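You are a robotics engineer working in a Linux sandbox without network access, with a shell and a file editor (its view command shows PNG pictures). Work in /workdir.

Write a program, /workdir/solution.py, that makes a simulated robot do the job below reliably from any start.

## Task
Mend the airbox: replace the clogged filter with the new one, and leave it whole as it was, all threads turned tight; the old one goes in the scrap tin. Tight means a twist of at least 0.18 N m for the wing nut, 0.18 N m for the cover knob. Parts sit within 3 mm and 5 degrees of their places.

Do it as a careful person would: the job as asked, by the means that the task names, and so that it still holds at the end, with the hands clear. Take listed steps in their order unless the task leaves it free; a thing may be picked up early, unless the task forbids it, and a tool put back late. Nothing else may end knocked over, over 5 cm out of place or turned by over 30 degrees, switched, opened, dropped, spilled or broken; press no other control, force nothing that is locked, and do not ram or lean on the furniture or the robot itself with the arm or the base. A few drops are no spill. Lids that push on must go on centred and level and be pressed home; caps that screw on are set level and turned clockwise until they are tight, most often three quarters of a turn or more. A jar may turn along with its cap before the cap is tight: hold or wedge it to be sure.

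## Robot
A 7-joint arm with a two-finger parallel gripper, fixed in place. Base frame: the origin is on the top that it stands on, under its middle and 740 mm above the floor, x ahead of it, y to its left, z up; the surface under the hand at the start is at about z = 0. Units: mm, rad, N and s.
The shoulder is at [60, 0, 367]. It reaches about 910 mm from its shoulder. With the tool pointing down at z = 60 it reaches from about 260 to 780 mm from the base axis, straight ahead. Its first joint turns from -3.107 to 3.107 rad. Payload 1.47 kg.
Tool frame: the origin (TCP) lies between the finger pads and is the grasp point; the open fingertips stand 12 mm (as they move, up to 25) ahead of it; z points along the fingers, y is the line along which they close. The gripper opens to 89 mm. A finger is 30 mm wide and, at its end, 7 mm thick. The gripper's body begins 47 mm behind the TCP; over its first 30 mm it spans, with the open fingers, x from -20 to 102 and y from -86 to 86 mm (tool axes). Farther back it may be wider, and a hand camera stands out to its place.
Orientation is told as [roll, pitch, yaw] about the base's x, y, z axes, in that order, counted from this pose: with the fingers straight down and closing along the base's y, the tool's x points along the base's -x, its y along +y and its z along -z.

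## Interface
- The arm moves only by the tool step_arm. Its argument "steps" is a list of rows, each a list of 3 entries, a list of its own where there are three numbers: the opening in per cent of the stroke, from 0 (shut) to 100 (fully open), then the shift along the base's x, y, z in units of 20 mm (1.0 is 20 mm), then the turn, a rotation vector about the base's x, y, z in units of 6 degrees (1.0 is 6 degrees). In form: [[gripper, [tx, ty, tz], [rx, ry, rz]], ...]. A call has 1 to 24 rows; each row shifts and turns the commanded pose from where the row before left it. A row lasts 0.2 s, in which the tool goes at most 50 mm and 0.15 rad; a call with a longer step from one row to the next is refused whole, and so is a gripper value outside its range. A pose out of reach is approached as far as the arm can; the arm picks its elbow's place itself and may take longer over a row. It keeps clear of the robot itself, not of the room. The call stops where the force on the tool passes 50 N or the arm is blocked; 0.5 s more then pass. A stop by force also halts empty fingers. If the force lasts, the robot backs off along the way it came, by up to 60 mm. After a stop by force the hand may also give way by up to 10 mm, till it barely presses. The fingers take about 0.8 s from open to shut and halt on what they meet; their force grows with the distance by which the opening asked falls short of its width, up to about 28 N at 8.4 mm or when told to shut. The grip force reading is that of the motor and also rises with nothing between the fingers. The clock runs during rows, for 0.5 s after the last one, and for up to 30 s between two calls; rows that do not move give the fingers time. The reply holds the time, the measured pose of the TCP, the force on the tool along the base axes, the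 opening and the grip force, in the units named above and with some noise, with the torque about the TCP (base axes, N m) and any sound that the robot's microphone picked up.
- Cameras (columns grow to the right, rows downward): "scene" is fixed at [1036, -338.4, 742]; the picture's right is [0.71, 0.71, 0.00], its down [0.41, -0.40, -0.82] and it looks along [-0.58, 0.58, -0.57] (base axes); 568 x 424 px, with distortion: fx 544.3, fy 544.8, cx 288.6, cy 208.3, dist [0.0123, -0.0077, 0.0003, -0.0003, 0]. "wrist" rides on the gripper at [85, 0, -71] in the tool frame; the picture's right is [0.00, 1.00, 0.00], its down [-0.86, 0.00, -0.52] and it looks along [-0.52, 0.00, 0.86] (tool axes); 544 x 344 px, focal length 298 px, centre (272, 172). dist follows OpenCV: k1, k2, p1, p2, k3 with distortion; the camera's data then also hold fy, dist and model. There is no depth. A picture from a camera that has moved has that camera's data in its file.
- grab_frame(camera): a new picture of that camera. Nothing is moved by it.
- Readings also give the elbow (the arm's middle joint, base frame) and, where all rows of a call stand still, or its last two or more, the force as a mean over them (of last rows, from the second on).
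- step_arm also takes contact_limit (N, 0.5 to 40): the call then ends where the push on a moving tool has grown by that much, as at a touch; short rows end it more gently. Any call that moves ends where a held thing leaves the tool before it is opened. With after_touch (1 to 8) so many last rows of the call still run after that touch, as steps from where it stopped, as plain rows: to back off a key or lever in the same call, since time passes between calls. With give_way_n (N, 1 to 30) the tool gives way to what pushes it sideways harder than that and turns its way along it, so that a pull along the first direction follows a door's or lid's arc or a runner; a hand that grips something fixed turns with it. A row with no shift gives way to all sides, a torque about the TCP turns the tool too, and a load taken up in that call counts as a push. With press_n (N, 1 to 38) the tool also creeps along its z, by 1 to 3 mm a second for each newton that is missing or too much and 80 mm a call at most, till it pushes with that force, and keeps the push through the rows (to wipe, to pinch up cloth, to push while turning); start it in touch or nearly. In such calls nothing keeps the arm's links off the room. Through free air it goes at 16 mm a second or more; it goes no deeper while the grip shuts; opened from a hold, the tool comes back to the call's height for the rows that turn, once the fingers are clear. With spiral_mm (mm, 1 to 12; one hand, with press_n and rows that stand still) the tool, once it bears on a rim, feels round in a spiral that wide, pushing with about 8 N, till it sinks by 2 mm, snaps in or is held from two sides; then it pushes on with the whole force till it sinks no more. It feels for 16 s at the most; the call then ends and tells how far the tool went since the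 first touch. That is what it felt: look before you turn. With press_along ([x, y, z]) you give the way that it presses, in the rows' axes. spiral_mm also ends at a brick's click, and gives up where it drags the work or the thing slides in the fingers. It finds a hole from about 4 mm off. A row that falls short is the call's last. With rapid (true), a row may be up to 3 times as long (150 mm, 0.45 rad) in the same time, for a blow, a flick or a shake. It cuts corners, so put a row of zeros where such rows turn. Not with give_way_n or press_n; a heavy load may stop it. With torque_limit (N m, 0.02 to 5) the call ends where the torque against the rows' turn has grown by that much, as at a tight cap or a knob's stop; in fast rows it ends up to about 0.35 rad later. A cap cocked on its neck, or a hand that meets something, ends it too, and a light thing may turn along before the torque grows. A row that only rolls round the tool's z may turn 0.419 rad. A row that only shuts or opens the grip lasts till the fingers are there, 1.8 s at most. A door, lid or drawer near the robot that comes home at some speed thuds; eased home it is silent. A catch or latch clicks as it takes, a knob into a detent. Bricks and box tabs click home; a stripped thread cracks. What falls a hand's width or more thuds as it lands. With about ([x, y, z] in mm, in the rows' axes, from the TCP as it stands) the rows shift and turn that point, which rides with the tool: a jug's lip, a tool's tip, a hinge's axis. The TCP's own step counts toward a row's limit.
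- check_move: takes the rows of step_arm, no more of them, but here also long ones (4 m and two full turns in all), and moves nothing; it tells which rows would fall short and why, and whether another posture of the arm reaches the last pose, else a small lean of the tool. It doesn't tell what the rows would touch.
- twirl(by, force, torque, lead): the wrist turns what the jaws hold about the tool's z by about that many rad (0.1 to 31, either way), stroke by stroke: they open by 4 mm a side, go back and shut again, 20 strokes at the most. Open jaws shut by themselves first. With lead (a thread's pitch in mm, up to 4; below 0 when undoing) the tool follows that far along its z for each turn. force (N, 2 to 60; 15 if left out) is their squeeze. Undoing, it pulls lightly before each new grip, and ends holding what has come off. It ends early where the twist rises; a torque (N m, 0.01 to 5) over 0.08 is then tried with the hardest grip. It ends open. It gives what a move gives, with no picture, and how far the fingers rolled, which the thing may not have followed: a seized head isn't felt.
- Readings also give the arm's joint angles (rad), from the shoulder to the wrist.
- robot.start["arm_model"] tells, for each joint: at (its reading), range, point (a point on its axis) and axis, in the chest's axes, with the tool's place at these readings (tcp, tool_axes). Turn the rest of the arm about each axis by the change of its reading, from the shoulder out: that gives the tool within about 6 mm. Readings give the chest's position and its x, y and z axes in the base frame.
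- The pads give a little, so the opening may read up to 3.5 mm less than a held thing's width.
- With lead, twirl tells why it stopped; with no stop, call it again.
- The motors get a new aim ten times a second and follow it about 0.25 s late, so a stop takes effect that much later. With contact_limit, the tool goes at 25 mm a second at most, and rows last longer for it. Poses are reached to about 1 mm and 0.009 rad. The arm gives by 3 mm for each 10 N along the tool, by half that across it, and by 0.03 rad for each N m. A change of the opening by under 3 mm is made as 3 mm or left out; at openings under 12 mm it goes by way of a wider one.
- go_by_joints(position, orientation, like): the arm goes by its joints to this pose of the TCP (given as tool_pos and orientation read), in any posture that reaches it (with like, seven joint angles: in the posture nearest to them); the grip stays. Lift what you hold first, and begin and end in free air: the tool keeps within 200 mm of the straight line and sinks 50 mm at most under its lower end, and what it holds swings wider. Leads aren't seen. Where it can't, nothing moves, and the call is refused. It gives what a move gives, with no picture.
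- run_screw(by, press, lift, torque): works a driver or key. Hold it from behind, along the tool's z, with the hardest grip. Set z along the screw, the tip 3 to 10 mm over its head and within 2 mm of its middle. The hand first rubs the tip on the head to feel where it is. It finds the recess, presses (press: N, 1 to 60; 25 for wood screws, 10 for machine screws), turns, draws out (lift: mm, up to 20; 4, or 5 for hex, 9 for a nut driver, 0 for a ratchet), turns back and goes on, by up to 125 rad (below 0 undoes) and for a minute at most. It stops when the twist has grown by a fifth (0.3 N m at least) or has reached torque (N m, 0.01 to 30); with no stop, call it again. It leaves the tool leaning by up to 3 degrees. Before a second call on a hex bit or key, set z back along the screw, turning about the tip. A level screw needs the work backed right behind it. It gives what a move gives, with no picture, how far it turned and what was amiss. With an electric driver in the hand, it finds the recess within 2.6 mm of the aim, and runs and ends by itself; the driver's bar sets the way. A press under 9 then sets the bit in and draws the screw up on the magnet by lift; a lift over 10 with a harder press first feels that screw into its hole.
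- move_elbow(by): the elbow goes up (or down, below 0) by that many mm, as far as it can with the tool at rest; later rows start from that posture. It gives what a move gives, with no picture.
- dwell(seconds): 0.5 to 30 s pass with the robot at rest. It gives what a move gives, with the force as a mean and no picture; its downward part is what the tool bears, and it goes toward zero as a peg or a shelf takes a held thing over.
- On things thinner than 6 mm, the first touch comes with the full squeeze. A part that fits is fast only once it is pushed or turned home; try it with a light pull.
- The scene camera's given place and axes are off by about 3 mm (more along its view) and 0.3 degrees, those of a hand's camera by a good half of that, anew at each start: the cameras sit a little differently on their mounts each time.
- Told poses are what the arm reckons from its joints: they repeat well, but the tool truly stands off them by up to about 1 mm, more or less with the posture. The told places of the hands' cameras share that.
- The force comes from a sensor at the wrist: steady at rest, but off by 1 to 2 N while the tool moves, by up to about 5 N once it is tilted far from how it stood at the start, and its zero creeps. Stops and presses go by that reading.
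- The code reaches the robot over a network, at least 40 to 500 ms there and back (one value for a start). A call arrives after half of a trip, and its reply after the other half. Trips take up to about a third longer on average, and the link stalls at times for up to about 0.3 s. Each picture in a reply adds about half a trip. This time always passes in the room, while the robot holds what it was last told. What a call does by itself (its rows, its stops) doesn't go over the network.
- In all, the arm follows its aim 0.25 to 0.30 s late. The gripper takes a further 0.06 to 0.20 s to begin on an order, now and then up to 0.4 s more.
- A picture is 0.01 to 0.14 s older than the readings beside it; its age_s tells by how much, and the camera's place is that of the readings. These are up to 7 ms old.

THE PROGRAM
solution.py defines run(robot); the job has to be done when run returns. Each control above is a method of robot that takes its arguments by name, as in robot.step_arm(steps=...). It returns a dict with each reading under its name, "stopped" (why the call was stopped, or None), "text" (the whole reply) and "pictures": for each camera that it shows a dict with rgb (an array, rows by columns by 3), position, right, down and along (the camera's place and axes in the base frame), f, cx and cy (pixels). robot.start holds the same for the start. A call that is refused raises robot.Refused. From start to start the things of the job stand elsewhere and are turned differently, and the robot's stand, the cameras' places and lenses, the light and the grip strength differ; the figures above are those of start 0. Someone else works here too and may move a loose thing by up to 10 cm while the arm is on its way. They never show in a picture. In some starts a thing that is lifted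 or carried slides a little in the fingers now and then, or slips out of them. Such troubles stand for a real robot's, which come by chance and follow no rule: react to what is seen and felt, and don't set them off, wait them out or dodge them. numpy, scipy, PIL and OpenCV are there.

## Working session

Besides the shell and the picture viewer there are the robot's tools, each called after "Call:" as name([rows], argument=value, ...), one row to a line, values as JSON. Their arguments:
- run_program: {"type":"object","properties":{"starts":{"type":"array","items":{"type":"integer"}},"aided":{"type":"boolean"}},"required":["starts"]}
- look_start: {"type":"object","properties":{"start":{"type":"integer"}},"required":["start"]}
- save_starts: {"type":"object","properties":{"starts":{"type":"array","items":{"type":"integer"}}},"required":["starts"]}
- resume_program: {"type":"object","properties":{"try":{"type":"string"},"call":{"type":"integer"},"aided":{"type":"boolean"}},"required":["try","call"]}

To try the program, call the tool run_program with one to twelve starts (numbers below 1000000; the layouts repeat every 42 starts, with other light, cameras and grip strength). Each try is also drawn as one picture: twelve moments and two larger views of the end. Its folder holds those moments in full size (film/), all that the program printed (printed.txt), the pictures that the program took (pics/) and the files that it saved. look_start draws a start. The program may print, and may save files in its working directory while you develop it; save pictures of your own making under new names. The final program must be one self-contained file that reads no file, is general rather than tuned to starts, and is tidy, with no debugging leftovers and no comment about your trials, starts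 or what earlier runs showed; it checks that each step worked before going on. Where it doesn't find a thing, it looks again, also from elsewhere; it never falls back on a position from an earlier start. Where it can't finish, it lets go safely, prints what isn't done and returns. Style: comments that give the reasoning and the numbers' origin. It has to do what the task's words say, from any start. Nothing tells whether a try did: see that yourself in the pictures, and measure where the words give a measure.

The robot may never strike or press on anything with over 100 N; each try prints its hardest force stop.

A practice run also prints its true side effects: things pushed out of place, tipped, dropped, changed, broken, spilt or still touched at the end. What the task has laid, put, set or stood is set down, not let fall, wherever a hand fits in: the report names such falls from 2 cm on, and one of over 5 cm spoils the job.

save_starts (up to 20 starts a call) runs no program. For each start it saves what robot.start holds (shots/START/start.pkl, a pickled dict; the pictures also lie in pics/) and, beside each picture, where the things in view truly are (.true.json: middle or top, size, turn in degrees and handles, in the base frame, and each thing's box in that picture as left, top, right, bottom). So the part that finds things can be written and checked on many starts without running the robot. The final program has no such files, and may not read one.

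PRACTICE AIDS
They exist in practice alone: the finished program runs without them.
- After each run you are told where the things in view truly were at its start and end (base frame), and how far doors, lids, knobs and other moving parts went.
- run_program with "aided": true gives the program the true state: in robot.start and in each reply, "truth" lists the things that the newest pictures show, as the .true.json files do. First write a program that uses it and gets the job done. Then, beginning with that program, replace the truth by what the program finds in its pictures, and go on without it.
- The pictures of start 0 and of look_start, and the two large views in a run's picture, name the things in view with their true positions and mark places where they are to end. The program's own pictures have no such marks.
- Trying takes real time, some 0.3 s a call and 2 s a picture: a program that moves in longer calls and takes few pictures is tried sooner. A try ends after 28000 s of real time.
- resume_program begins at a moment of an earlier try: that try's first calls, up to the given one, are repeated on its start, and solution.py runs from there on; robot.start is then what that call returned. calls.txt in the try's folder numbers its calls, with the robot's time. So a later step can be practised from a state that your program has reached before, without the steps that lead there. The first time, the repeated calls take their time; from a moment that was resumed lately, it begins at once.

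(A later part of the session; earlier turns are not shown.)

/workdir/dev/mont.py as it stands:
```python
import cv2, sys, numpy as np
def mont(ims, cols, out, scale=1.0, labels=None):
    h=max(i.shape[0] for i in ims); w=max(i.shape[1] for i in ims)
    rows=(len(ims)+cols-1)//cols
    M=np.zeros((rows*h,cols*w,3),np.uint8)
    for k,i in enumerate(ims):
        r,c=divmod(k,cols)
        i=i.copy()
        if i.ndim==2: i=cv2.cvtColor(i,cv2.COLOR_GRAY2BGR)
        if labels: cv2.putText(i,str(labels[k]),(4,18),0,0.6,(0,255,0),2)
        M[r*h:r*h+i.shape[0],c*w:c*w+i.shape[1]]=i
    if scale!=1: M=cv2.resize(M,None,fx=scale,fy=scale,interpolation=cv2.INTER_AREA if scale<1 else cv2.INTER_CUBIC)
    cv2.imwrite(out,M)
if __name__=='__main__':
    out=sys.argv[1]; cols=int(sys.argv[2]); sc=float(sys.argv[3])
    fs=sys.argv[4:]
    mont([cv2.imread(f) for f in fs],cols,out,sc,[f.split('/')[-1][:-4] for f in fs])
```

View /tmp/w0.png

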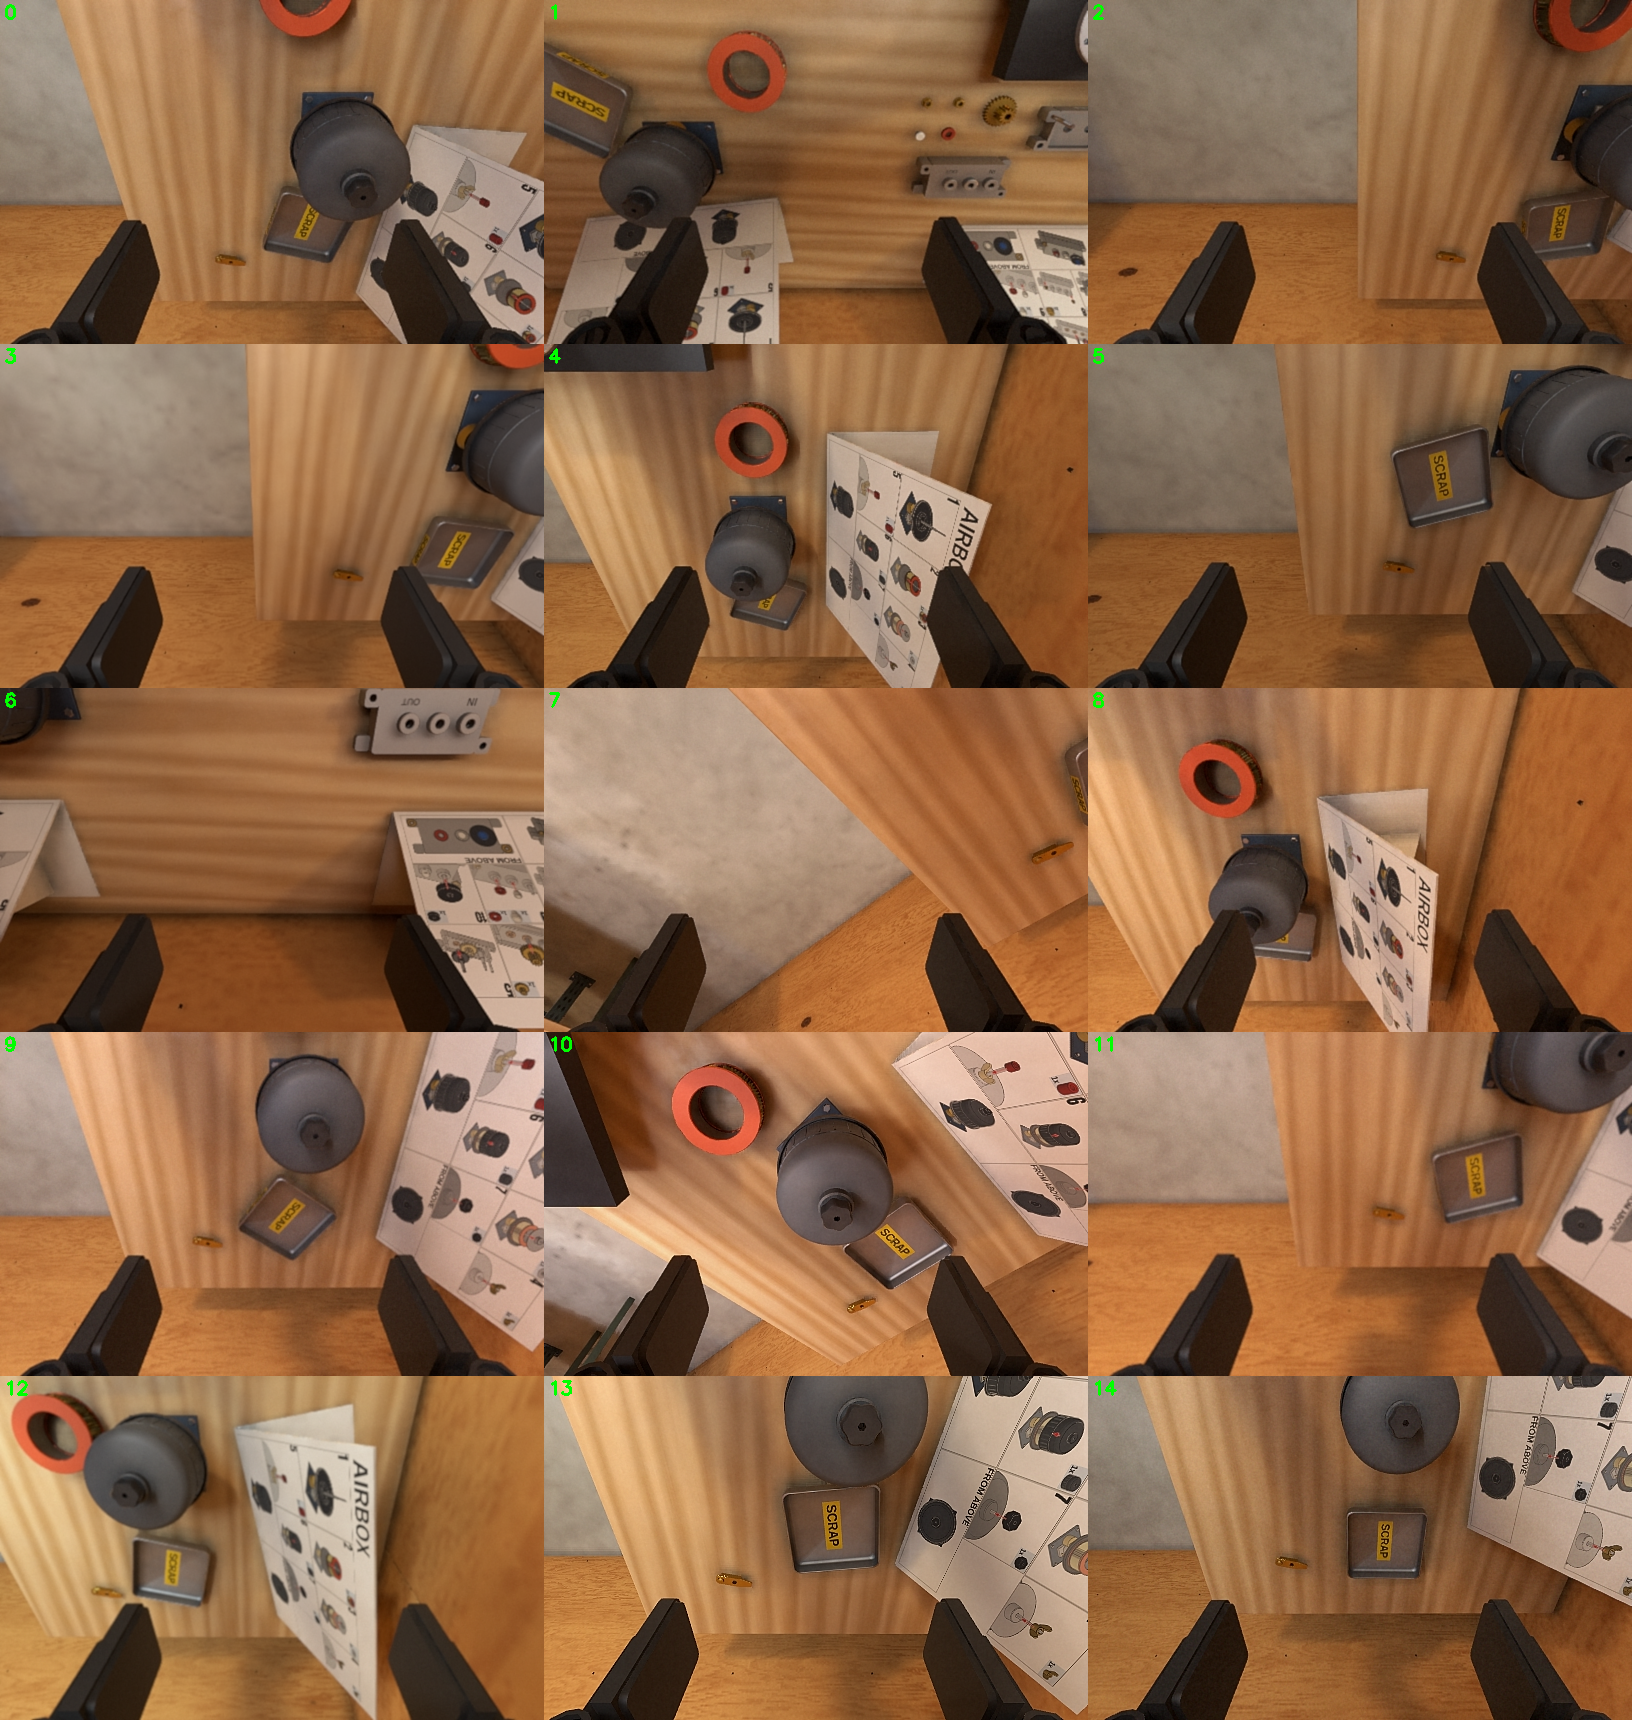

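View /tmp/s12.png

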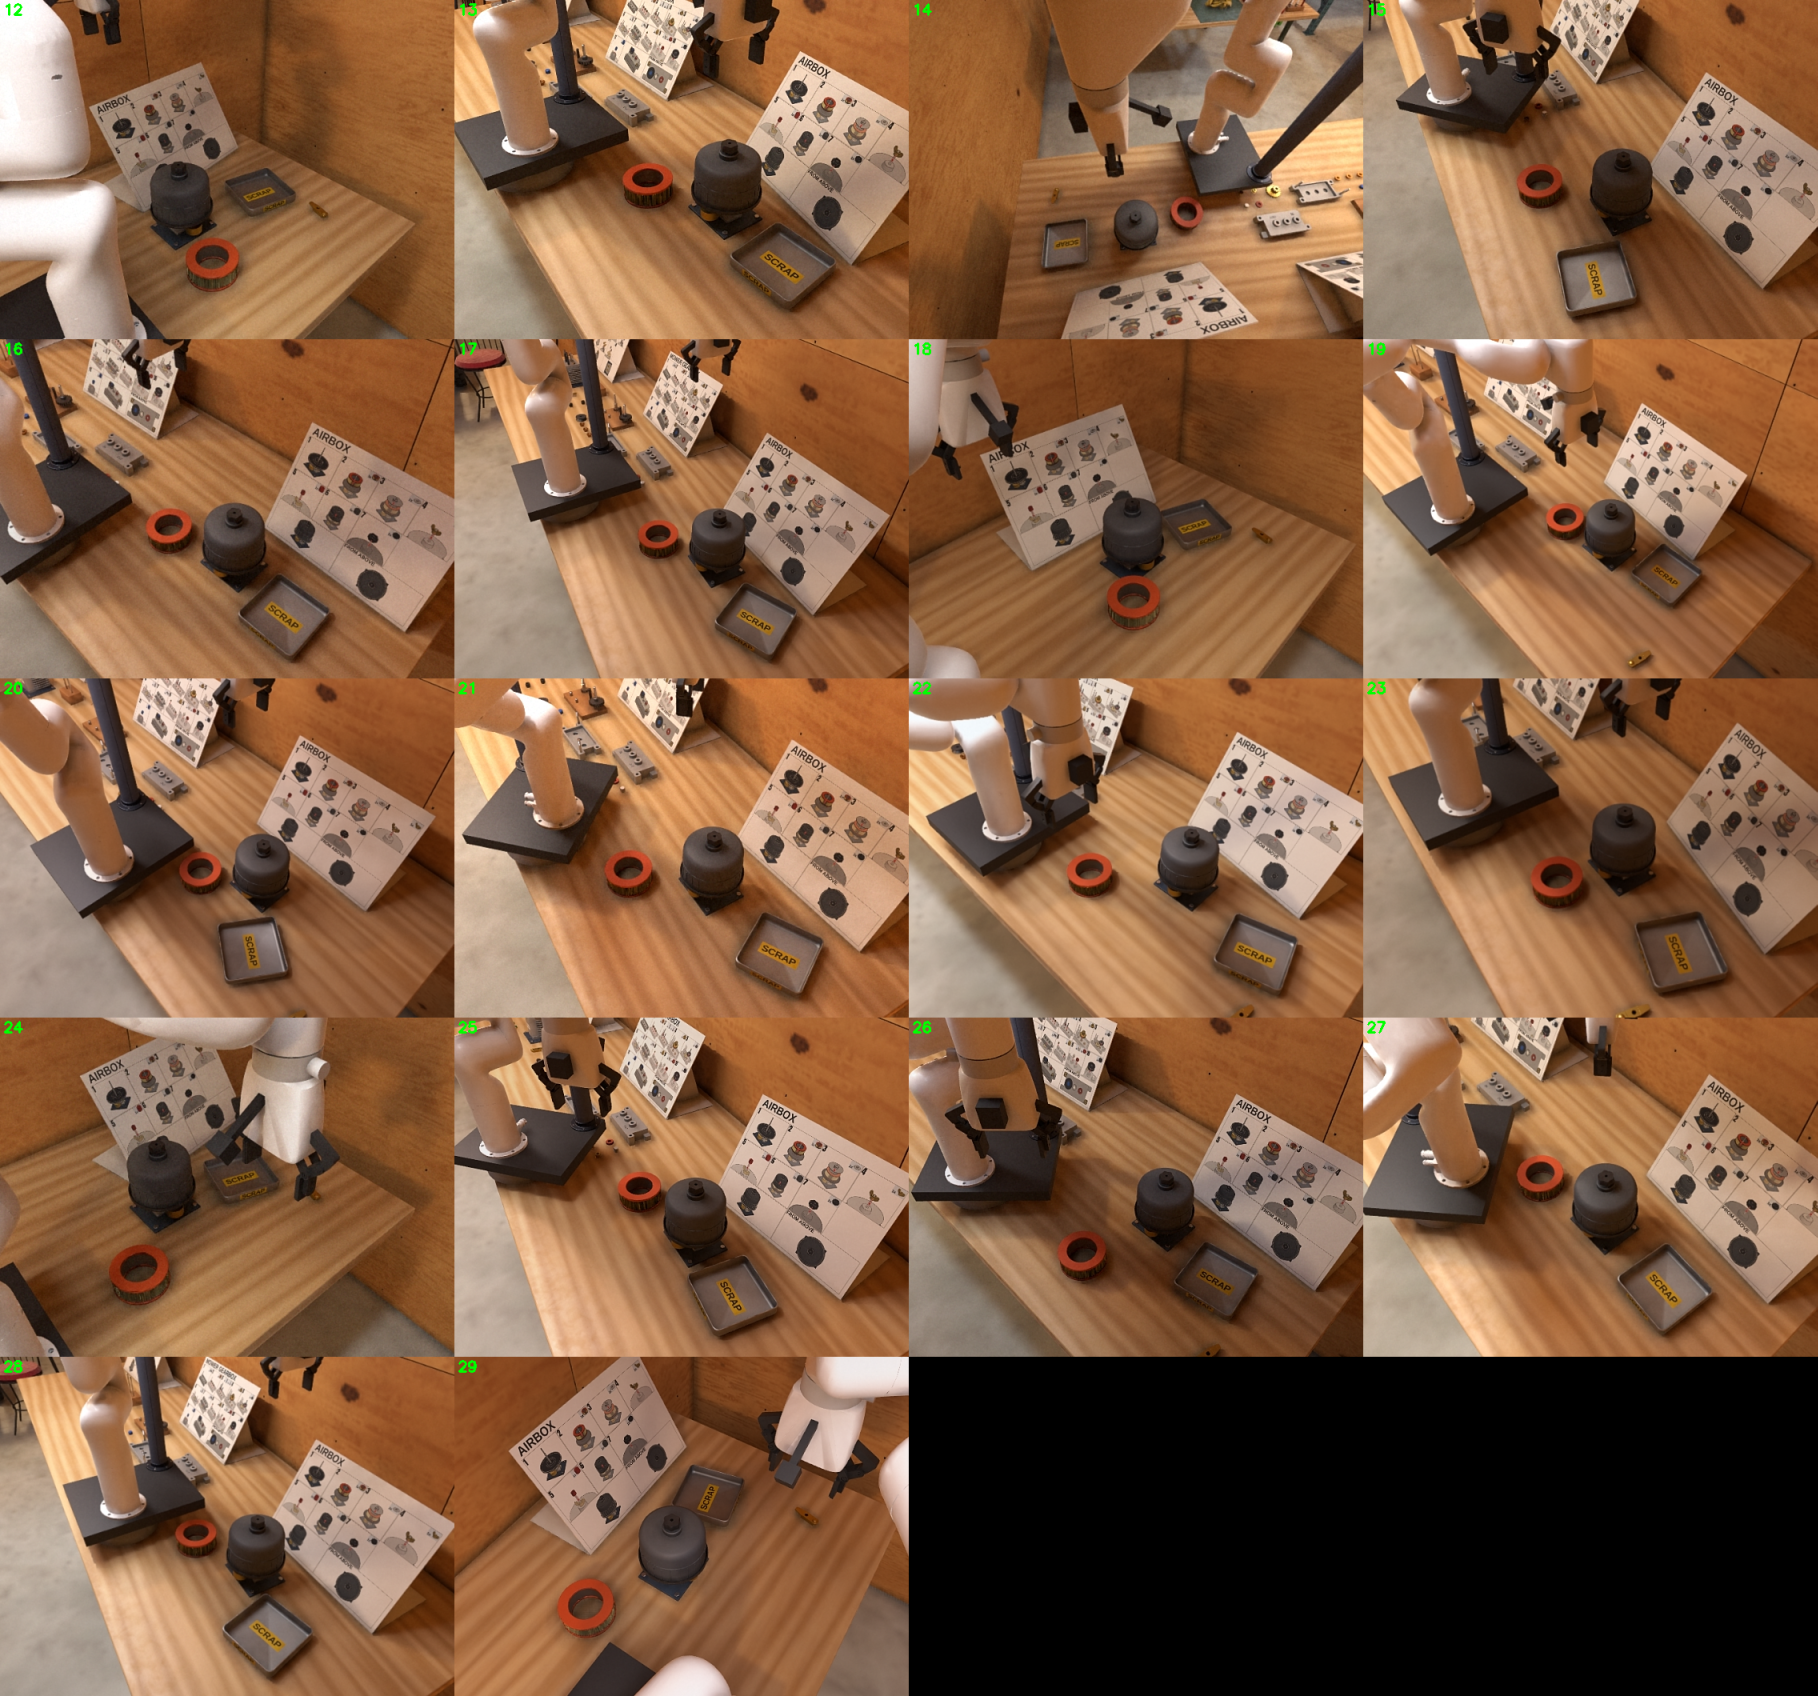

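```bash
cd /workdir; cat > dev/base.py <<'E'
import numpy as np, math
from scipy.spatial.transform import Rotation as Rot
R0=np.diag([-1.,1.,-1.])
class Arm:
    def __init__(s,robot,grip=None):
        s.robot=robot; s.last=robot.start; s.grip=100 if grip is None else grip; s.verbose=True
    @property
    def p(s): return np.array(s.last['tool_pos'],float)
    @property
    def rot(s): return Rot.from_euler('xyz',s.last['orientation'])
    def call(s,name,**k):
        r=getattr(s.robot,name)(**k)
        if 'tool_pos' in r: s.last=r
        if s.verbose: print(name,{a:b for a,b in k.items() if a!='steps'},len(k.get('steps',[])),'->',r['text'].replace('\n',' | ').split(' | chest position')[0].replace('contact_force','F').replace('wrist_torque','T').replace('orientation','o').replace('joint angles','q'), '|', r['text'].split('chest axes')[-1].split(']]')[-1].replace('\n',' | '))
        return r
    def go(s,p=None,yaw=None,grip=None,step=45,rot=None,still=0,astep=0.14,**k):
        if grip is not None: s.grip=grip
        p=s.p if p is None else np.array(p,float)
        if rot is None: rot=Rot.from_euler('z',s.last['orientation'][2] if yaw is None else yaw)
        d=p-s.p; w=(rot*s.rot.inv()).as_rotvec()
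        n=max(1,math.ceil(np.linalg.norm(d)/step),math.ceil(np.linalg.norm(w)/astep))
        rows=[[s.grip,list(d/n/20),list(np.degrees(w)/n/6)]]*n+[[s.grip,[0,0,0],[0,0,0]]]*still
        while rows:
            r=s.call('step_arm',steps=rows[:24],**k); rows=rows[24:]
            if r['stopped']: break
        return r
    def hand(s,grip,n=1):
        s.grip=grip
        return s.call('step_arm',steps=[[grip,[0,0,0],[0,0,0]]]*n)
    def truth(s,r=None):
        for t in (r or s.last).get('truth',[]): print('   T',t)
E
cat > solution.py <<'E'
import sys,time,os; sys.path.insert(0,'/workdir/dev')
from base import *
def run(robot):
    print(os.getcwd(), dir(robot))
    a=Arm(robot); a.truth()
    t=time.time()
    r=a.go([480,240,300],0)
    print(r.keys(), r['pictures'].keys(), time.time()-t); print(r['text'])
    a.truth()
    r=robot.grab_frame(camera='wrist'); print(r.keys(), r['text'],time.time()-t)
    a.go([480,240,230],0)
    r=robot.grab_frame(camera='wrist')
    a.go([480,240,195],0)
    r=robot.grab_frame(camera='wrist')
    a.hand(60)
    a.go([480,240,184],0,contact_limit=5)
    a.hand(0)
    r=robot.grab_frame(camera='wrist')
    r=robot.grab_frame(camera='scene')
    r=a.call('twirl',by=-31,force=30,lead=-1.25); print(r['text'])
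    r=robot.grab_frame(camera='wrist'); a.truth(r)
    r=robot.grab_frame(camera='scene')
E
```

```text
(no output)
```

Call:
run_program(starts=[0], aided=true)

```text
start 0: the program ran to its end; ended at 81 s after 14 calls; force stops 0; side effects: none; picture: runs/003_start0/film.png
truly, at the start (base frame, mm): new filter middle [274.0, 178.0, 23.0], turned -163.0 degrees; airbox cover middle [480.0, 240.0, 117.0], turned 0.0 degrees; cover knob middle [480.0, 240.0, 178.0], turned 0.0 degrees; air scrap top [676.0, 208.0, 4.0], turned -16.0 degrees
truly, at the end (base frame, mm): new filter middle [274.0, 178.0, 23.0], turned -163.0 degrees; airbox cover middle [480.0, 241.0, 117.0], turned -130.0 degrees; cover knob middle [480.0, 240.0, 178.0], turned 17.0 degrees; air scrap top [676.0, 208.0, 4.0], turned -16.0 degrees; scrap tin middle [676.0, 208.0, 14.0], turned -16.0 degrees; leaflet middle [686.0, 446.0, 133.0], turned -5.0 degrees
, 0.02] | T: [0.02, -0.01, -0.01] | width: 52.7 | grip_force: 0.2 | q: [1.218, 0.305, -0.723, 2.154, 0.288, 0.777, -2.829] | elbow: [136.1, 106.0, 634.9] | joints allow a turn about the tool's z of: [6.283, -0.349] | 
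step_arm {'contact_limit': 5} 1 -> clock: 6.7 | tool_pos: [479.8, 239.9, 183.9] | o: [-0.001, 0.0, 0.0] | F: [0.0, 0.0, -0.1] | T: [0.0, 0.0, 0.0] | width: 52.7 | grip_force: 0.0 | q: [1.203, 0.33, -0.703, 2.162, 0.311, 0.749, -2.847] | elbow: [139.2, 112.1, 630.9] | joints allow a turn about the tool's z of: [6.283, -0.349] | 
step_arm {} 1 -> clock: 7.9 | tool_pos: [479.8, 240.2, 184.0] | o: [0.0, 0.0, 0.002] | F: [0.1, 1.0, -0.1] | mean force: [0.02, 0.48, 0.15] | T: [0.19, -0.01, 0.19] | width: 40.0 | grip_force: 27.9 | q: [1.203, 0.328, -0.702, 2.162, 0.312, 0.747, -2.847] | elbow: [139.0, 111.0, 631.0] | joints allow a turn about the tool's z of: [6.283, -0.349] | 
twirl {'by': -31, 'force': 30, 'lead': -1.25} 0 -> clock: 80.3 | tool_pos: [480.0, 240.9, 185.9] | o: [0.005, -0.003, 0.012] | F: [0.2, 0.0, 0.0] | mean force: [0.08, 0.06, 0.04] | T: [0.01, 0.02, 0.0] | width: 59.5 | grip_force: 0.1 | q: [0.407, 0.248, 0.115, 2.175, -0.038, 0.716, -2.608] | elbow: [170.1, 53.9, 638.1] |  | fingers rolled: -12.584 | strokes: 6
clock: 80.3
tool_pos: [480.0, 240.9, 185.9]
orientation: [0.005, -0.003, 0.012]
contact_force: [0.2, 0.0, 0.0]
mean force: [0.08, 0.06, 0.04]
wrist_torque: [0.01, 0.02, 0.0]
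width: 59.5
grip_force: 0.1
joint angles: [0.407, 0.248, 0.115, 2.175, -0.038, 0.716, -2.608]
elbow: [170.1, 53.9, 638.1]
chest position: [0.0, 0.1, 366.8]
chest axes: [[1.0, 0.0, 0.0], [0.0, 1.0, 0.0], [0.0, 0.0, 1.0]]
fingers rolled: -12.584
strokes: 6
   T {'name': 'new filter', 'centre': [274.0, 178.0, 23.0], 'size': [116.0, 116.0, 46.0], 'yaw': -163.0, 'tilt': 0, 'foot_top_z': [0.0, 46.0]}
   T {'name': 'airbox cover', 'centre': [480.0, 241.0, 117.0], 'size': [140.0, 140.0, 103.0], 'yaw': -130.0, 'tilt': 0, 'foot_top_z': [66.0, 169.0]}
   T {'name': 'cover knob', 'centre': [480.0, 240.0, 178.0], 'size': [34.0, 34.0, 19.0], 'yaw': 17.0, 'tilt': 0, 'foot_top_z': [169.0, 188.0]}
   T {'name': 'air scrap', 'top': [676.0, 208.0, 4.0], 'size': [144.0, 144.0], 'yaw': -16.0}
   T {'name': 'scrap tin', 'centre': [676.0, 208.0, 14.0], 'size': [150.0, 150.0, 28.0], 'yaw': -16.0, 'tilt': 0, 'foot_top_z': [0.0, 28.0]}
   T {'name': 'leaflet', 'centre': [686.0, 446.0, 133.0], 'size': [420.0, 193.0, 265.0], 'yaw': -5.0, 'tilt': 0, 'foot_top_z': [0.0, 265.0]}
```

```bash
cd /workdir; ls runs/003_start0 runs/003_start0/*/; cut -c1-420 runs/003_start0/printed.txt | head -36; cat runs/003_start0/calls.txt | cut -c1-200
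```

```text
runs/003_start0:
calls.txt
film
film.png
pics
printed.txt
solution.py

runs/003_start0/film/:
00_0s.png
01_0s.png
02_6s.png
03_6s.png
04_8s.png
05_8s.png
06_80s.png
07_80s.png
08_81s.png
09_81s.png
10_81s.png
11_81s.png

runs/003_start0/pics/:
000_scene.json
000_scene.png
000_wrist.json
000_wrist.png
002_wrist.json
002_wrist.png
004_wrist.json
004_wrist.png
006_wrist.json
006_wrist.png
011_wrist.json
011_wrist.png
012_scene.json
012_scene.png
015_wrist.json
015_wrist.png
016_scene.json
016_scene.png
/workdir/runs/003_start0 ['Refused', '__class__', '__delattr__', '__dict__', '__dir__', '__doc__', '__eq__', '__firstlineno__', '__format__', '__ge__', '__getattr__', '__getattribute__', '__getstate__', '__gt__', '__hash__', '__init__', '__init_subclass__', '__le__', '__lt__', '__module__', '__ne__', '__new__', '__reduce__', '__reduce_ex__', '__repr__', '__setattr__', '__sizeof__', '__static_attributes__', '__str__',
   T {'name': 'new filter', 'centre': [274.0, 178.0, 23.0], 'size': [116.0, 116.0, 46.0], 'yaw': -163.0, 'tilt': 0, 'foot_top_z': [0.0, 46.0]}
   T {'name': 'airbox cover', 'centre': [480.0, 240.0, 117.0], 'size': [140.0, 140.0, 103.0], 'yaw': 0.0, 'tilt': 0, 'foot_top_z': [66.0, 169.0]}
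   T {'name': 'cover knob', 'centre': [480.0, 240.0, 178.0], 'size': [34.0, 34.0, 19.0], 'yaw': 0.0, 'tilt': 0, 'foot_top_z': [169.0, 188.0]}
   T {'name': 'air scrap', 'top': [676.0, 208.0, 4.0], 'size': [144.0, 144.0], 'yaw': -16.0}
step_arm {} 4 -> clock: 1.6 | tool_pos: [480.3, 239.8, 299.4] | o: [-0.001, 0.002, 0.0] | F: [0.0, 0.1, 0.1] | T: [-0.01, -0.02, 0.0] | width: 88.7 | grip_force: 0.0 | q: [1.278, 0.105, -0.782, 2.033, 0.086, 1.037, -2.686] | elbow: [115.1, 54.0, 655.0] | joints allow a turn about the tool's z of: [6.283, -0.349] | 
dict_keys(['stopped', 'text', 'clock', 'tool_pos', 'orientation', 'contact_force', 'wrist_torque', 'width', 'grip_force', 'joint angles', 'elbow', "joints allow a turn about the tool's z of", 'chest position', 'chest axes', 'truth', 'pictures']) dict_keys([]) 0.9316728115081787
clock: 1.6
tool_pos: [480.3, 239.8, 299.4]
orientation: [-0.001, 0.002, 0.0]
contact_force: [0.0, 0.1, 0.1]
wrist_torque: [-0.01, -0.02, 0.0]
width: 88.7
grip_force: 0.0
joint angles: [1.278, 0.105, -0.782, 2.033, 0.086, 1.037, -2.686]
elbow: [115.1, 54.0, 655.0]
joints allow a turn about the tool's z of: [6.283, -0.349]
chest position: [0.0, 0.2, 366.8]
chest axes: [[1.0, 0.0001, 0.0], [-0.0001, 1.0, 0.0], [0.0, 0.0, 1.0]]
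   T {'name': 'new filter', 'centre': [274.0, 178.0, 23.0], 'size': [116.0, 116.0, 46.0], 'yaw': -163.0, 'tilt': 0, 'foot_top_z': [0.0, 46.0]}
   T {'name': 'airbox cover', 'centre': [480.0, 240.0, 117.0], 'size': [140.0, 140.0, 103.0], 'yaw': 0.0, 'tilt': 0, 'foot_top_z': [66.0, 169.0]}
   T {'name': 'cover knob', 'centre': [480.0, 240.0, 178.0], 'size': [34.0, 34.0, 19.0], 'yaw': 0.0, 'tilt': 0, 'foot_top_z': [169.0, 188.0]}
   T {'name': 'air scrap', 'top': [676.0, 208.0, 4.0], 'size': [144.0, 144.0], 'yaw': -16.0}
   T {'name': 'scrap tin', 'centre': [676.0, 208.0, 14.0], 'size': [150.0, 150.0, 28.0], 'yaw': -16.0, 'tilt': 0, 'foot_top_z': [0.0, 28.0]}
   T {'name': 'leaflet', 'centre': [686.0, 446.0, 133.0], 'size': [420.0, 193.0, 265.0], 'yaw': -5.0, 'tilt': 0, 'foot_top_z': [0.0, 265.0]}
dict_keys(['stopped', 'text', 'taken', 'truth', 'pictures']) taken 1.5475623607635498
step_arm {} 2 -> clock: 2.8 | tool_pos: [479.3, 239.9, 230.2] | o: [-0.001, 0.002, 0.0] | F: [-0.2, 0.0, 0.0] | T: [0.0, -0.02, 0.0] | width: 88.7 | grip_force: 0.0 | q: [1.222, 0.223, -0.73, 2.128, 0.195, 0.859, -2.763] | elbow: [128.1, 85.1, 644.0] | joints allow a turn about the tool's z of: [6.283, -0.349] | 
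step_arm {} 1 -> clock: 4.1 | tool_pos: [480.7, 239.9, 195.5] | o: [-0.001, 0.0, 0.0] | F: [-0.2, 0.0, 0.1] | T: [-0.01, -0.04, 0.0] | width: 88.7 | grip_force: 0.1 | q: [1.218, 0.307, -0.723, 2.152, 0.288, 0.777, -2.831] | elbow: [136.1, 106.1, 634.2] | joints allow a turn about the tool's z of: [6.283, -0.349] | 
step_arm {} 1 -> clock: 5.5 | tool_pos: [480.5, 240.1, 195.6] | o: [0.0, 0.0, 0.0] | F: [0.0, -0.1, 0.0] | mean force: [-0.08, -0.03, 0.02] | T: [0.02, -0.01, -0.01] | width: 52.7 | grip_force: 0.2 | q: [1.218, 0.305, -0.723, 2.154, 0.288, 0.777, -2.829] | elbow: [136.1, 106.0, 634.9] | joints allow a turn about the tool's z of: [6.283, -0.349] | 
step_arm {'contact_limit': 5} 1 -> clock: 6.7 | tool_pos: [479.8, 239.9, 183.9] | o: [-0.001, 0.0, 0.0] | F: [0.0, 0.0, -0.1] | T: [0.0, 0.0, 0.0] | width: 52.7 | grip_force: 0.0 | q: [1.203, 0.33, -0.703, 2.162, 0.311, 0.749, -2.847] | elbow: [139.2, 112.1, 630.9] | joints allow a turn about the tool's z of: [6.283, -0.349] | 
step_arm {} 1 -> clock: 7.9 | tool_pos: [479.8, 240.2, 184.0] | o: [0.0, 0.0, 0.002] | F: [0.1, 1.0, -0.1] | mean force: [0.02, 0.48, 0.15] | T: [0.19, -0.01, 0.19] | width: 40.0 | grip_force: 27.9 | q: [1.203, 0.328, -0.702, 2.162, 0.312, 0.747, -2.847] | elbow: [139.0, 111.0, 631.0] | joints allow a turn about the tool's z of: [6.283, -0.349] | 
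twirl {'by': -31, 'force': 30, 'lead': -1.25} 0 -> clock: 80.3 | tool_pos: [480.0, 240.9, 185.9] | o: [0.005, -0.003, 0.012] | F: [0.2, 0.0, 0.0] | mean force: [0.08, 0.06, 0.04] | T: [0.01, 0.02, 0.0] | width: 59.5 | grip_force: 0.1 | q: [0.407, 0.248, 0.115, 2.175, -0.038, 0.716, -2.608] | elbow: [170.1, 53.9, 638.1] |  | fingers rolled: -12.584 | strokes: 6
clock: 80.3
tool_pos: [480.0, 240.9, 185.9]
orientation: [0.005, -0.003, 0.012]
contact_force: [0.2, 0.0, 0.0]
1 1.6 s step_arm
2 1.7 s grab_frame
3 2.8 s step_arm
4 3.0 s grab_frame
5 4.1 s step_arm
6 4.2 s grab_frame
7 5.5 s step_arm
8 6.7 s step_arm
9 7.9 s step_arm
10 8.1 s grab_frame
11 8.3 s grab_frame
12 80.3 s twirl
13 80.5 s grab_frame
14 80.7 s grab_frame
```

View /workdir/runs/003_start0/film.png

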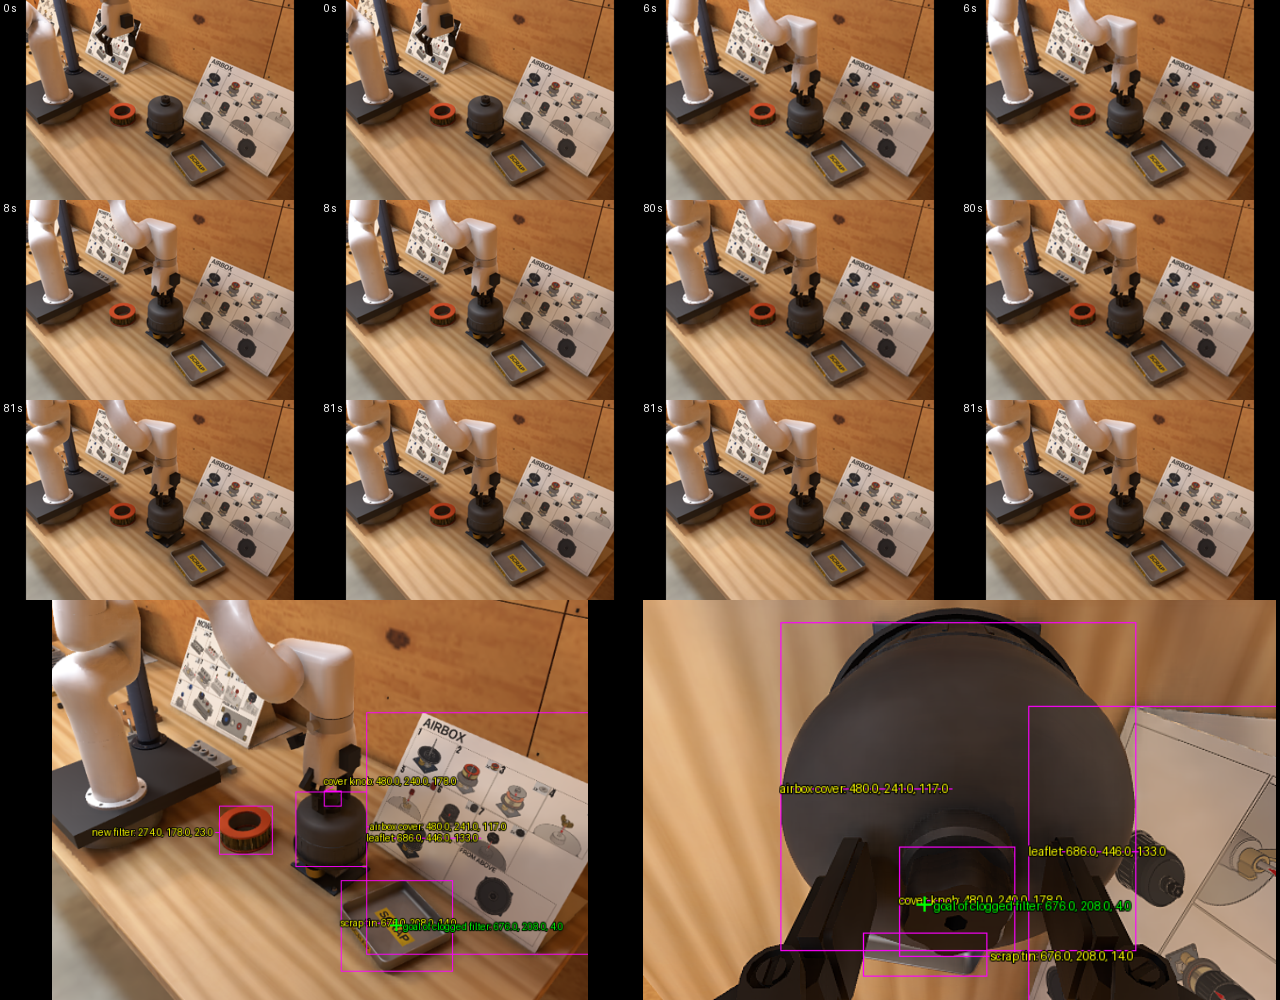

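```bash
cd /workdir; python3 dev/mont.py /tmp/a.png 2 1.5 runs/003_start0/pics/{002,004,006,011}_wrist.png
```

```text
(no output)
```

View /tmp/a.png

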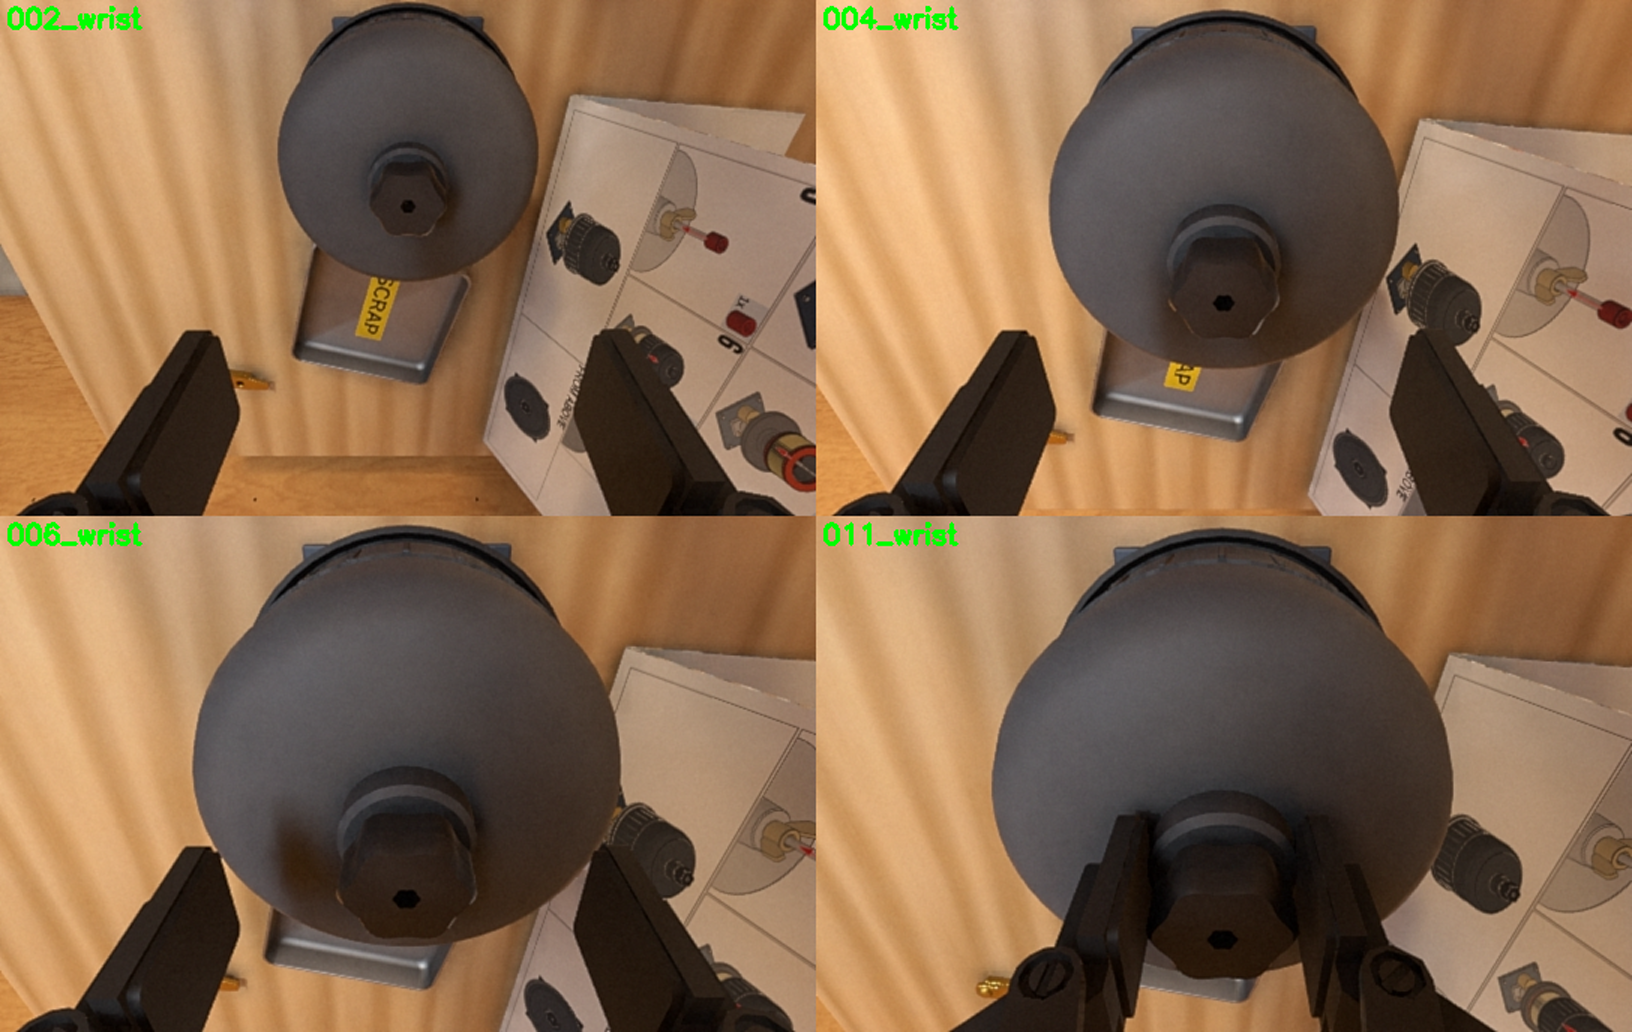

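```bash
cd /workdir; python3 - <<'E'
s=open('dev/base.py').read()
old=s[s.index("        if s.verbose: print(name"):s.index("        return r\n    def go")]
new='''        if s.verbose:
            skip=('clock','joint angles','elbow','chest position','chest axes','joints allow','contact_force' if 'mean force' in r else 'zzz')
            t=[l for l in r['text'].split('\\n') if not l.startswith(skip)]
            t=' | '.join(t)
            for a,b in (('contact_force','F'),('wrist_torque','T'),('orientation','o'),('tool_pos','p'),('mean force','mF'),('grip_force','g'),('width','w'),(', ',','),(': ',':')): t=t.replace(a,b)
            print(f"{r.get('clock',0):.0f}",name[:5],','.join(f'{a}={b}' for a,b in k.items() if a!='steps'),t, 'q7',r.get('joint angles',[0])[-1])
'''
s=s.replace(old,new)
s=s.replace("for t in (r or s.last).get('truth',[]): print('   T',t)","""for t in (r or s.last).get('truth',[]):
            if t['name'] not in ('leaflet','air scrap','scrap tin'): print('   T',*[v for v in t.values()])
    def pic(s,c='wrist',truth=False):
        r=s.robot.grab_frame(camera=c)
        if truth: s.truth(r)
        return r['pictures'][c]""")
open('dev/base.py','w').write(s)
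E
cat > solution.py <<'E'
import sys,time,os; sys.path.insert(0,'/workdir/dev')
from base import *
def run(robot):
    a=Arm(robot)
    t=time.time()
    a.go([480,240,240],0,grip=55)
    a.go([480,240,196],0,contact_limit=5)
    a.hand(0)
    a.pic()
    for i in range(5):
        r=a.call('twirl',by=-31,force=30,lead=-1.25)
        a.pic(truth=True); print(time.time()-t)
        if r['grip_force']>5: break
    a.go(a.p+[0,0,40],contact_limit=10)
    a.pic(truth=True)
    a.pic('scene')
E
```

```text
(no output)
```

Call:
run_program(starts=[0], aided=true)

```text
start 0: the program ran to its end; ended at 192 s after 13 calls; force stops 0; side effects: air knob is still touched; picture: runs/004_start0/film.png
truly, at the start (base frame, mm): new filter middle [274.0, 178.0, 23.0], turned -163.0 degrees; airbox cover middle [480.0, 240.0, 117.0], turned 0.0 degrees; cover knob middle [480.0, 240.0, 178.0], turned 0.0 degrees; air scrap top [676.0, 208.0, 4.0], turned -16.0 degrees
truly, at the end (base frame, mm): new filter middle [274.0, 178.0, 23.0], turned -163.0 degrees; airbox cover middle [480.0, 240.0, 117.0], turned 0.0 degrees; cover knob middle [480.0, 240.0, 230.0], turned 9.0 degrees; air scrap top [676.0, 208.0, 4.0], turned -16.0 degrees; scrap tin middle [676.0, 208.0, 14.0], turned -16.0 degrees; leaflet middle [686.0, 446.0, 133.0], turned -5.0 degrees; rocker arm middle [780.0, 48.0, 7.0], turned -12.0 degrees
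2 step_  p:[480.4,239.4,240.3] | o:[-0.004,0.002,0.0] | F:[0.3,0.0,0.1] | T:[0.01,0.02,0.0] | w:48.7 | g:0.0 q7 -2.759
4 step_ contact_limit=5 p:[479.3,240.5,195.5] | o:[-0.002,0.0,0.0] | F:[-0.2,0.0,0.1] | T:[0.0,-0.03,0.0] | w:48.7 | g:0.0 q7 -2.819
5 step_  p:[479.2,240.2,195.8] | o:[0.004,-0.003,0.0] | mF:[-0.14,-0.12,0.34] | T:[-0.04,-0.03,0.02] | w:34.4 | g:28.6 q7 -2.82
68 twirl by=-31,force=30,lead=-1.25 p:[479.7,240.4,198.0] | o:[-0.007,0.007,-0.005] | mF:[0.05,0.06,-0.12] | T:[0.0,0.0,0.0] | w:51.1 | g:0.2 | fingers rolled:-12.566 | strokes:5 q7 -2.59
   T new filter [274.0, 178.0, 23.0] [116.0, 116.0, 46.0] -163.0 0 [0.0, 46.0]
   T airbox cover [480.0, 240.0, 117.0] [140.0, 140.0, 103.0] 0.0 0 [66.0, 169.0]
   T cover knob [480.0, 240.0, 180.0] [34.0, 34.0, 19.0] -1.0 0 [171.0, 190.0]
74.57658076286316
130 twirl by=-31,force=30,lead=-1.25 p:[480.4,240.5,199.7] | o:[-0.002,0.0,0.163] | mF:[-0.09,0.06,-0.02] | T:[0.0,-0.01,-0.01] | w:51.1 | g:0.1 | fingers rolled:-12.741 | strokes:5 q7 -2.681
   T new filter [274.0, 178.0, 23.0] [116.0, 116.0, 46.0] -163.0 0 [0.0, 46.0]
   T airbox cover [480.0, 240.0, 117.0] [140.0, 140.0, 103.0] 0.0 0 [66.0, 169.0]
   T cover knob [480.0, 240.0, 182.0] [34.0, 34.0, 19.0] 9.0 0 [173.0, 192.0]
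   T rocker arm [780.0, 48.0, 7.0] [18.0, 66.0, 15.0] -12.0 0 [0.0, 15.0]
129.94086623191833
189 twirl by=-31,force=30,lead=-1.25 p:[479.9,240.7,207.4] | o:[-0.001,-0.002,0.166] | F:[0.1,0.0,-0.3] | T:[0.0,0.0,0.0] | w:34.4 | g:28.0 | fingers rolled:-12.566 | strokes:5 | stopped:it has come off its thread and is still held q7 -2.662
   T new filter [274.0, 178.0, 23.0] [116.0, 116.0, 46.0] -163.0 0 [0.0, 46.0]
   T airbox cover [480.0, 240.0, 117.0] [140.0, 140.0, 103.0] 0.0 0 [66.0, 169.0]
   T cover knob [480.0, 240.0, 190.0] [34.0, 34.0, 19.0] 9.0 0 [180.0, 199.0]
   T rocker arm [780.0, 48.0, 7.0] [18.0, 66.0, 15.0] -12.0 0 [0.0, 15.0]
178.9789228439331
192 step_ contact_limit=10 p:[479.9,240.2,247.5] | o:[0.0,-0.002,0.166] | F:[-0.2,0.1,-0.1] | T:[-0.01,-0.04,0.0] | w:34.4 | g:28.0 q7 -2.705
   T new filter [274.0, 178.0, 23.0] [116.0, 116.0, 46.0] -163.0 0 [0.0, 46.0]
   T airbox cover [480.0, 240.0, 117.0] [140.0, 140.0, 103.0] 0.0 0 [66.0, 169.0]
   T cover knob [480.0, 240.0, 230.0] [34.0, 34.0, 19.0] 9.0 0 [220.0, 239.0]
   T rocker arm [780.0, 48.0, 7.0] [18.0, 66.0, 15.0] -12.0 0 [0.0, 15.0]
```

```bash
cd /workdir; cat runs/004_start0/calls.txt | tr '\n' ';'; cat > solution.py <<'E'
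import sys,time,os; sys.path.insert(0,'/workdir/dev')
from base import *
def run(robot):
    a=Arm(robot,0)
    a.go([560,20,250],0)
    a.go([560,20,40],0)
    a.go([560,20,15],0,contact_limit=4)
    a.hand(55)
    a.go([560,20,80],0); a.pic(truth=True)
    a.go([560,20,250],0)
    a.go([480,240,250],0,grip=70); a.pic()
    a.go([480,240,200],0); a.pic()
    a.go([480,240,160],0,contact_limit=4)
    a.go([480,240,a.p[2]+5],0)
    a.hand(0); a.pic()
    a.go(a.p+[0,0,20],contact_limit=15); a.call('dwell',seconds=0.5)
    a.go(a.p+[0,0,130],step=20); a.pic(truth=True); a.pic('scene')
    a.go([430,20,a.p[2]],0)
    a.go([430,20,130],0)
    a.go([430,20,90],0,contact_limit=5)
    a.hand(70)
    a.go([430,20,280],0)
    a.go([480,240,280],0,grip=100);a.pic(truth=True); a.pic('scene')
    a.go([480,240,210],0);a.pic()
    a.go([430,240,210],0);a.pic()
    a.go([480,240,210],-1.57);a.pic()
E
```

```text
1 1.6 s step_arm;2 4.1 s step_arm;3 5.3 s step_arm;4 5.5 s grab_frame;5 67.8 s twirl;6 68.0 s grab_frame;7 129.6 s twirl;8 129.8 s grab_frame;9 189.3 s twirl;10 189.5 s grab_frame;11 191.8 s step_arm;12 191.9 s grab_frame;13 192.2 s grab_frame;
```

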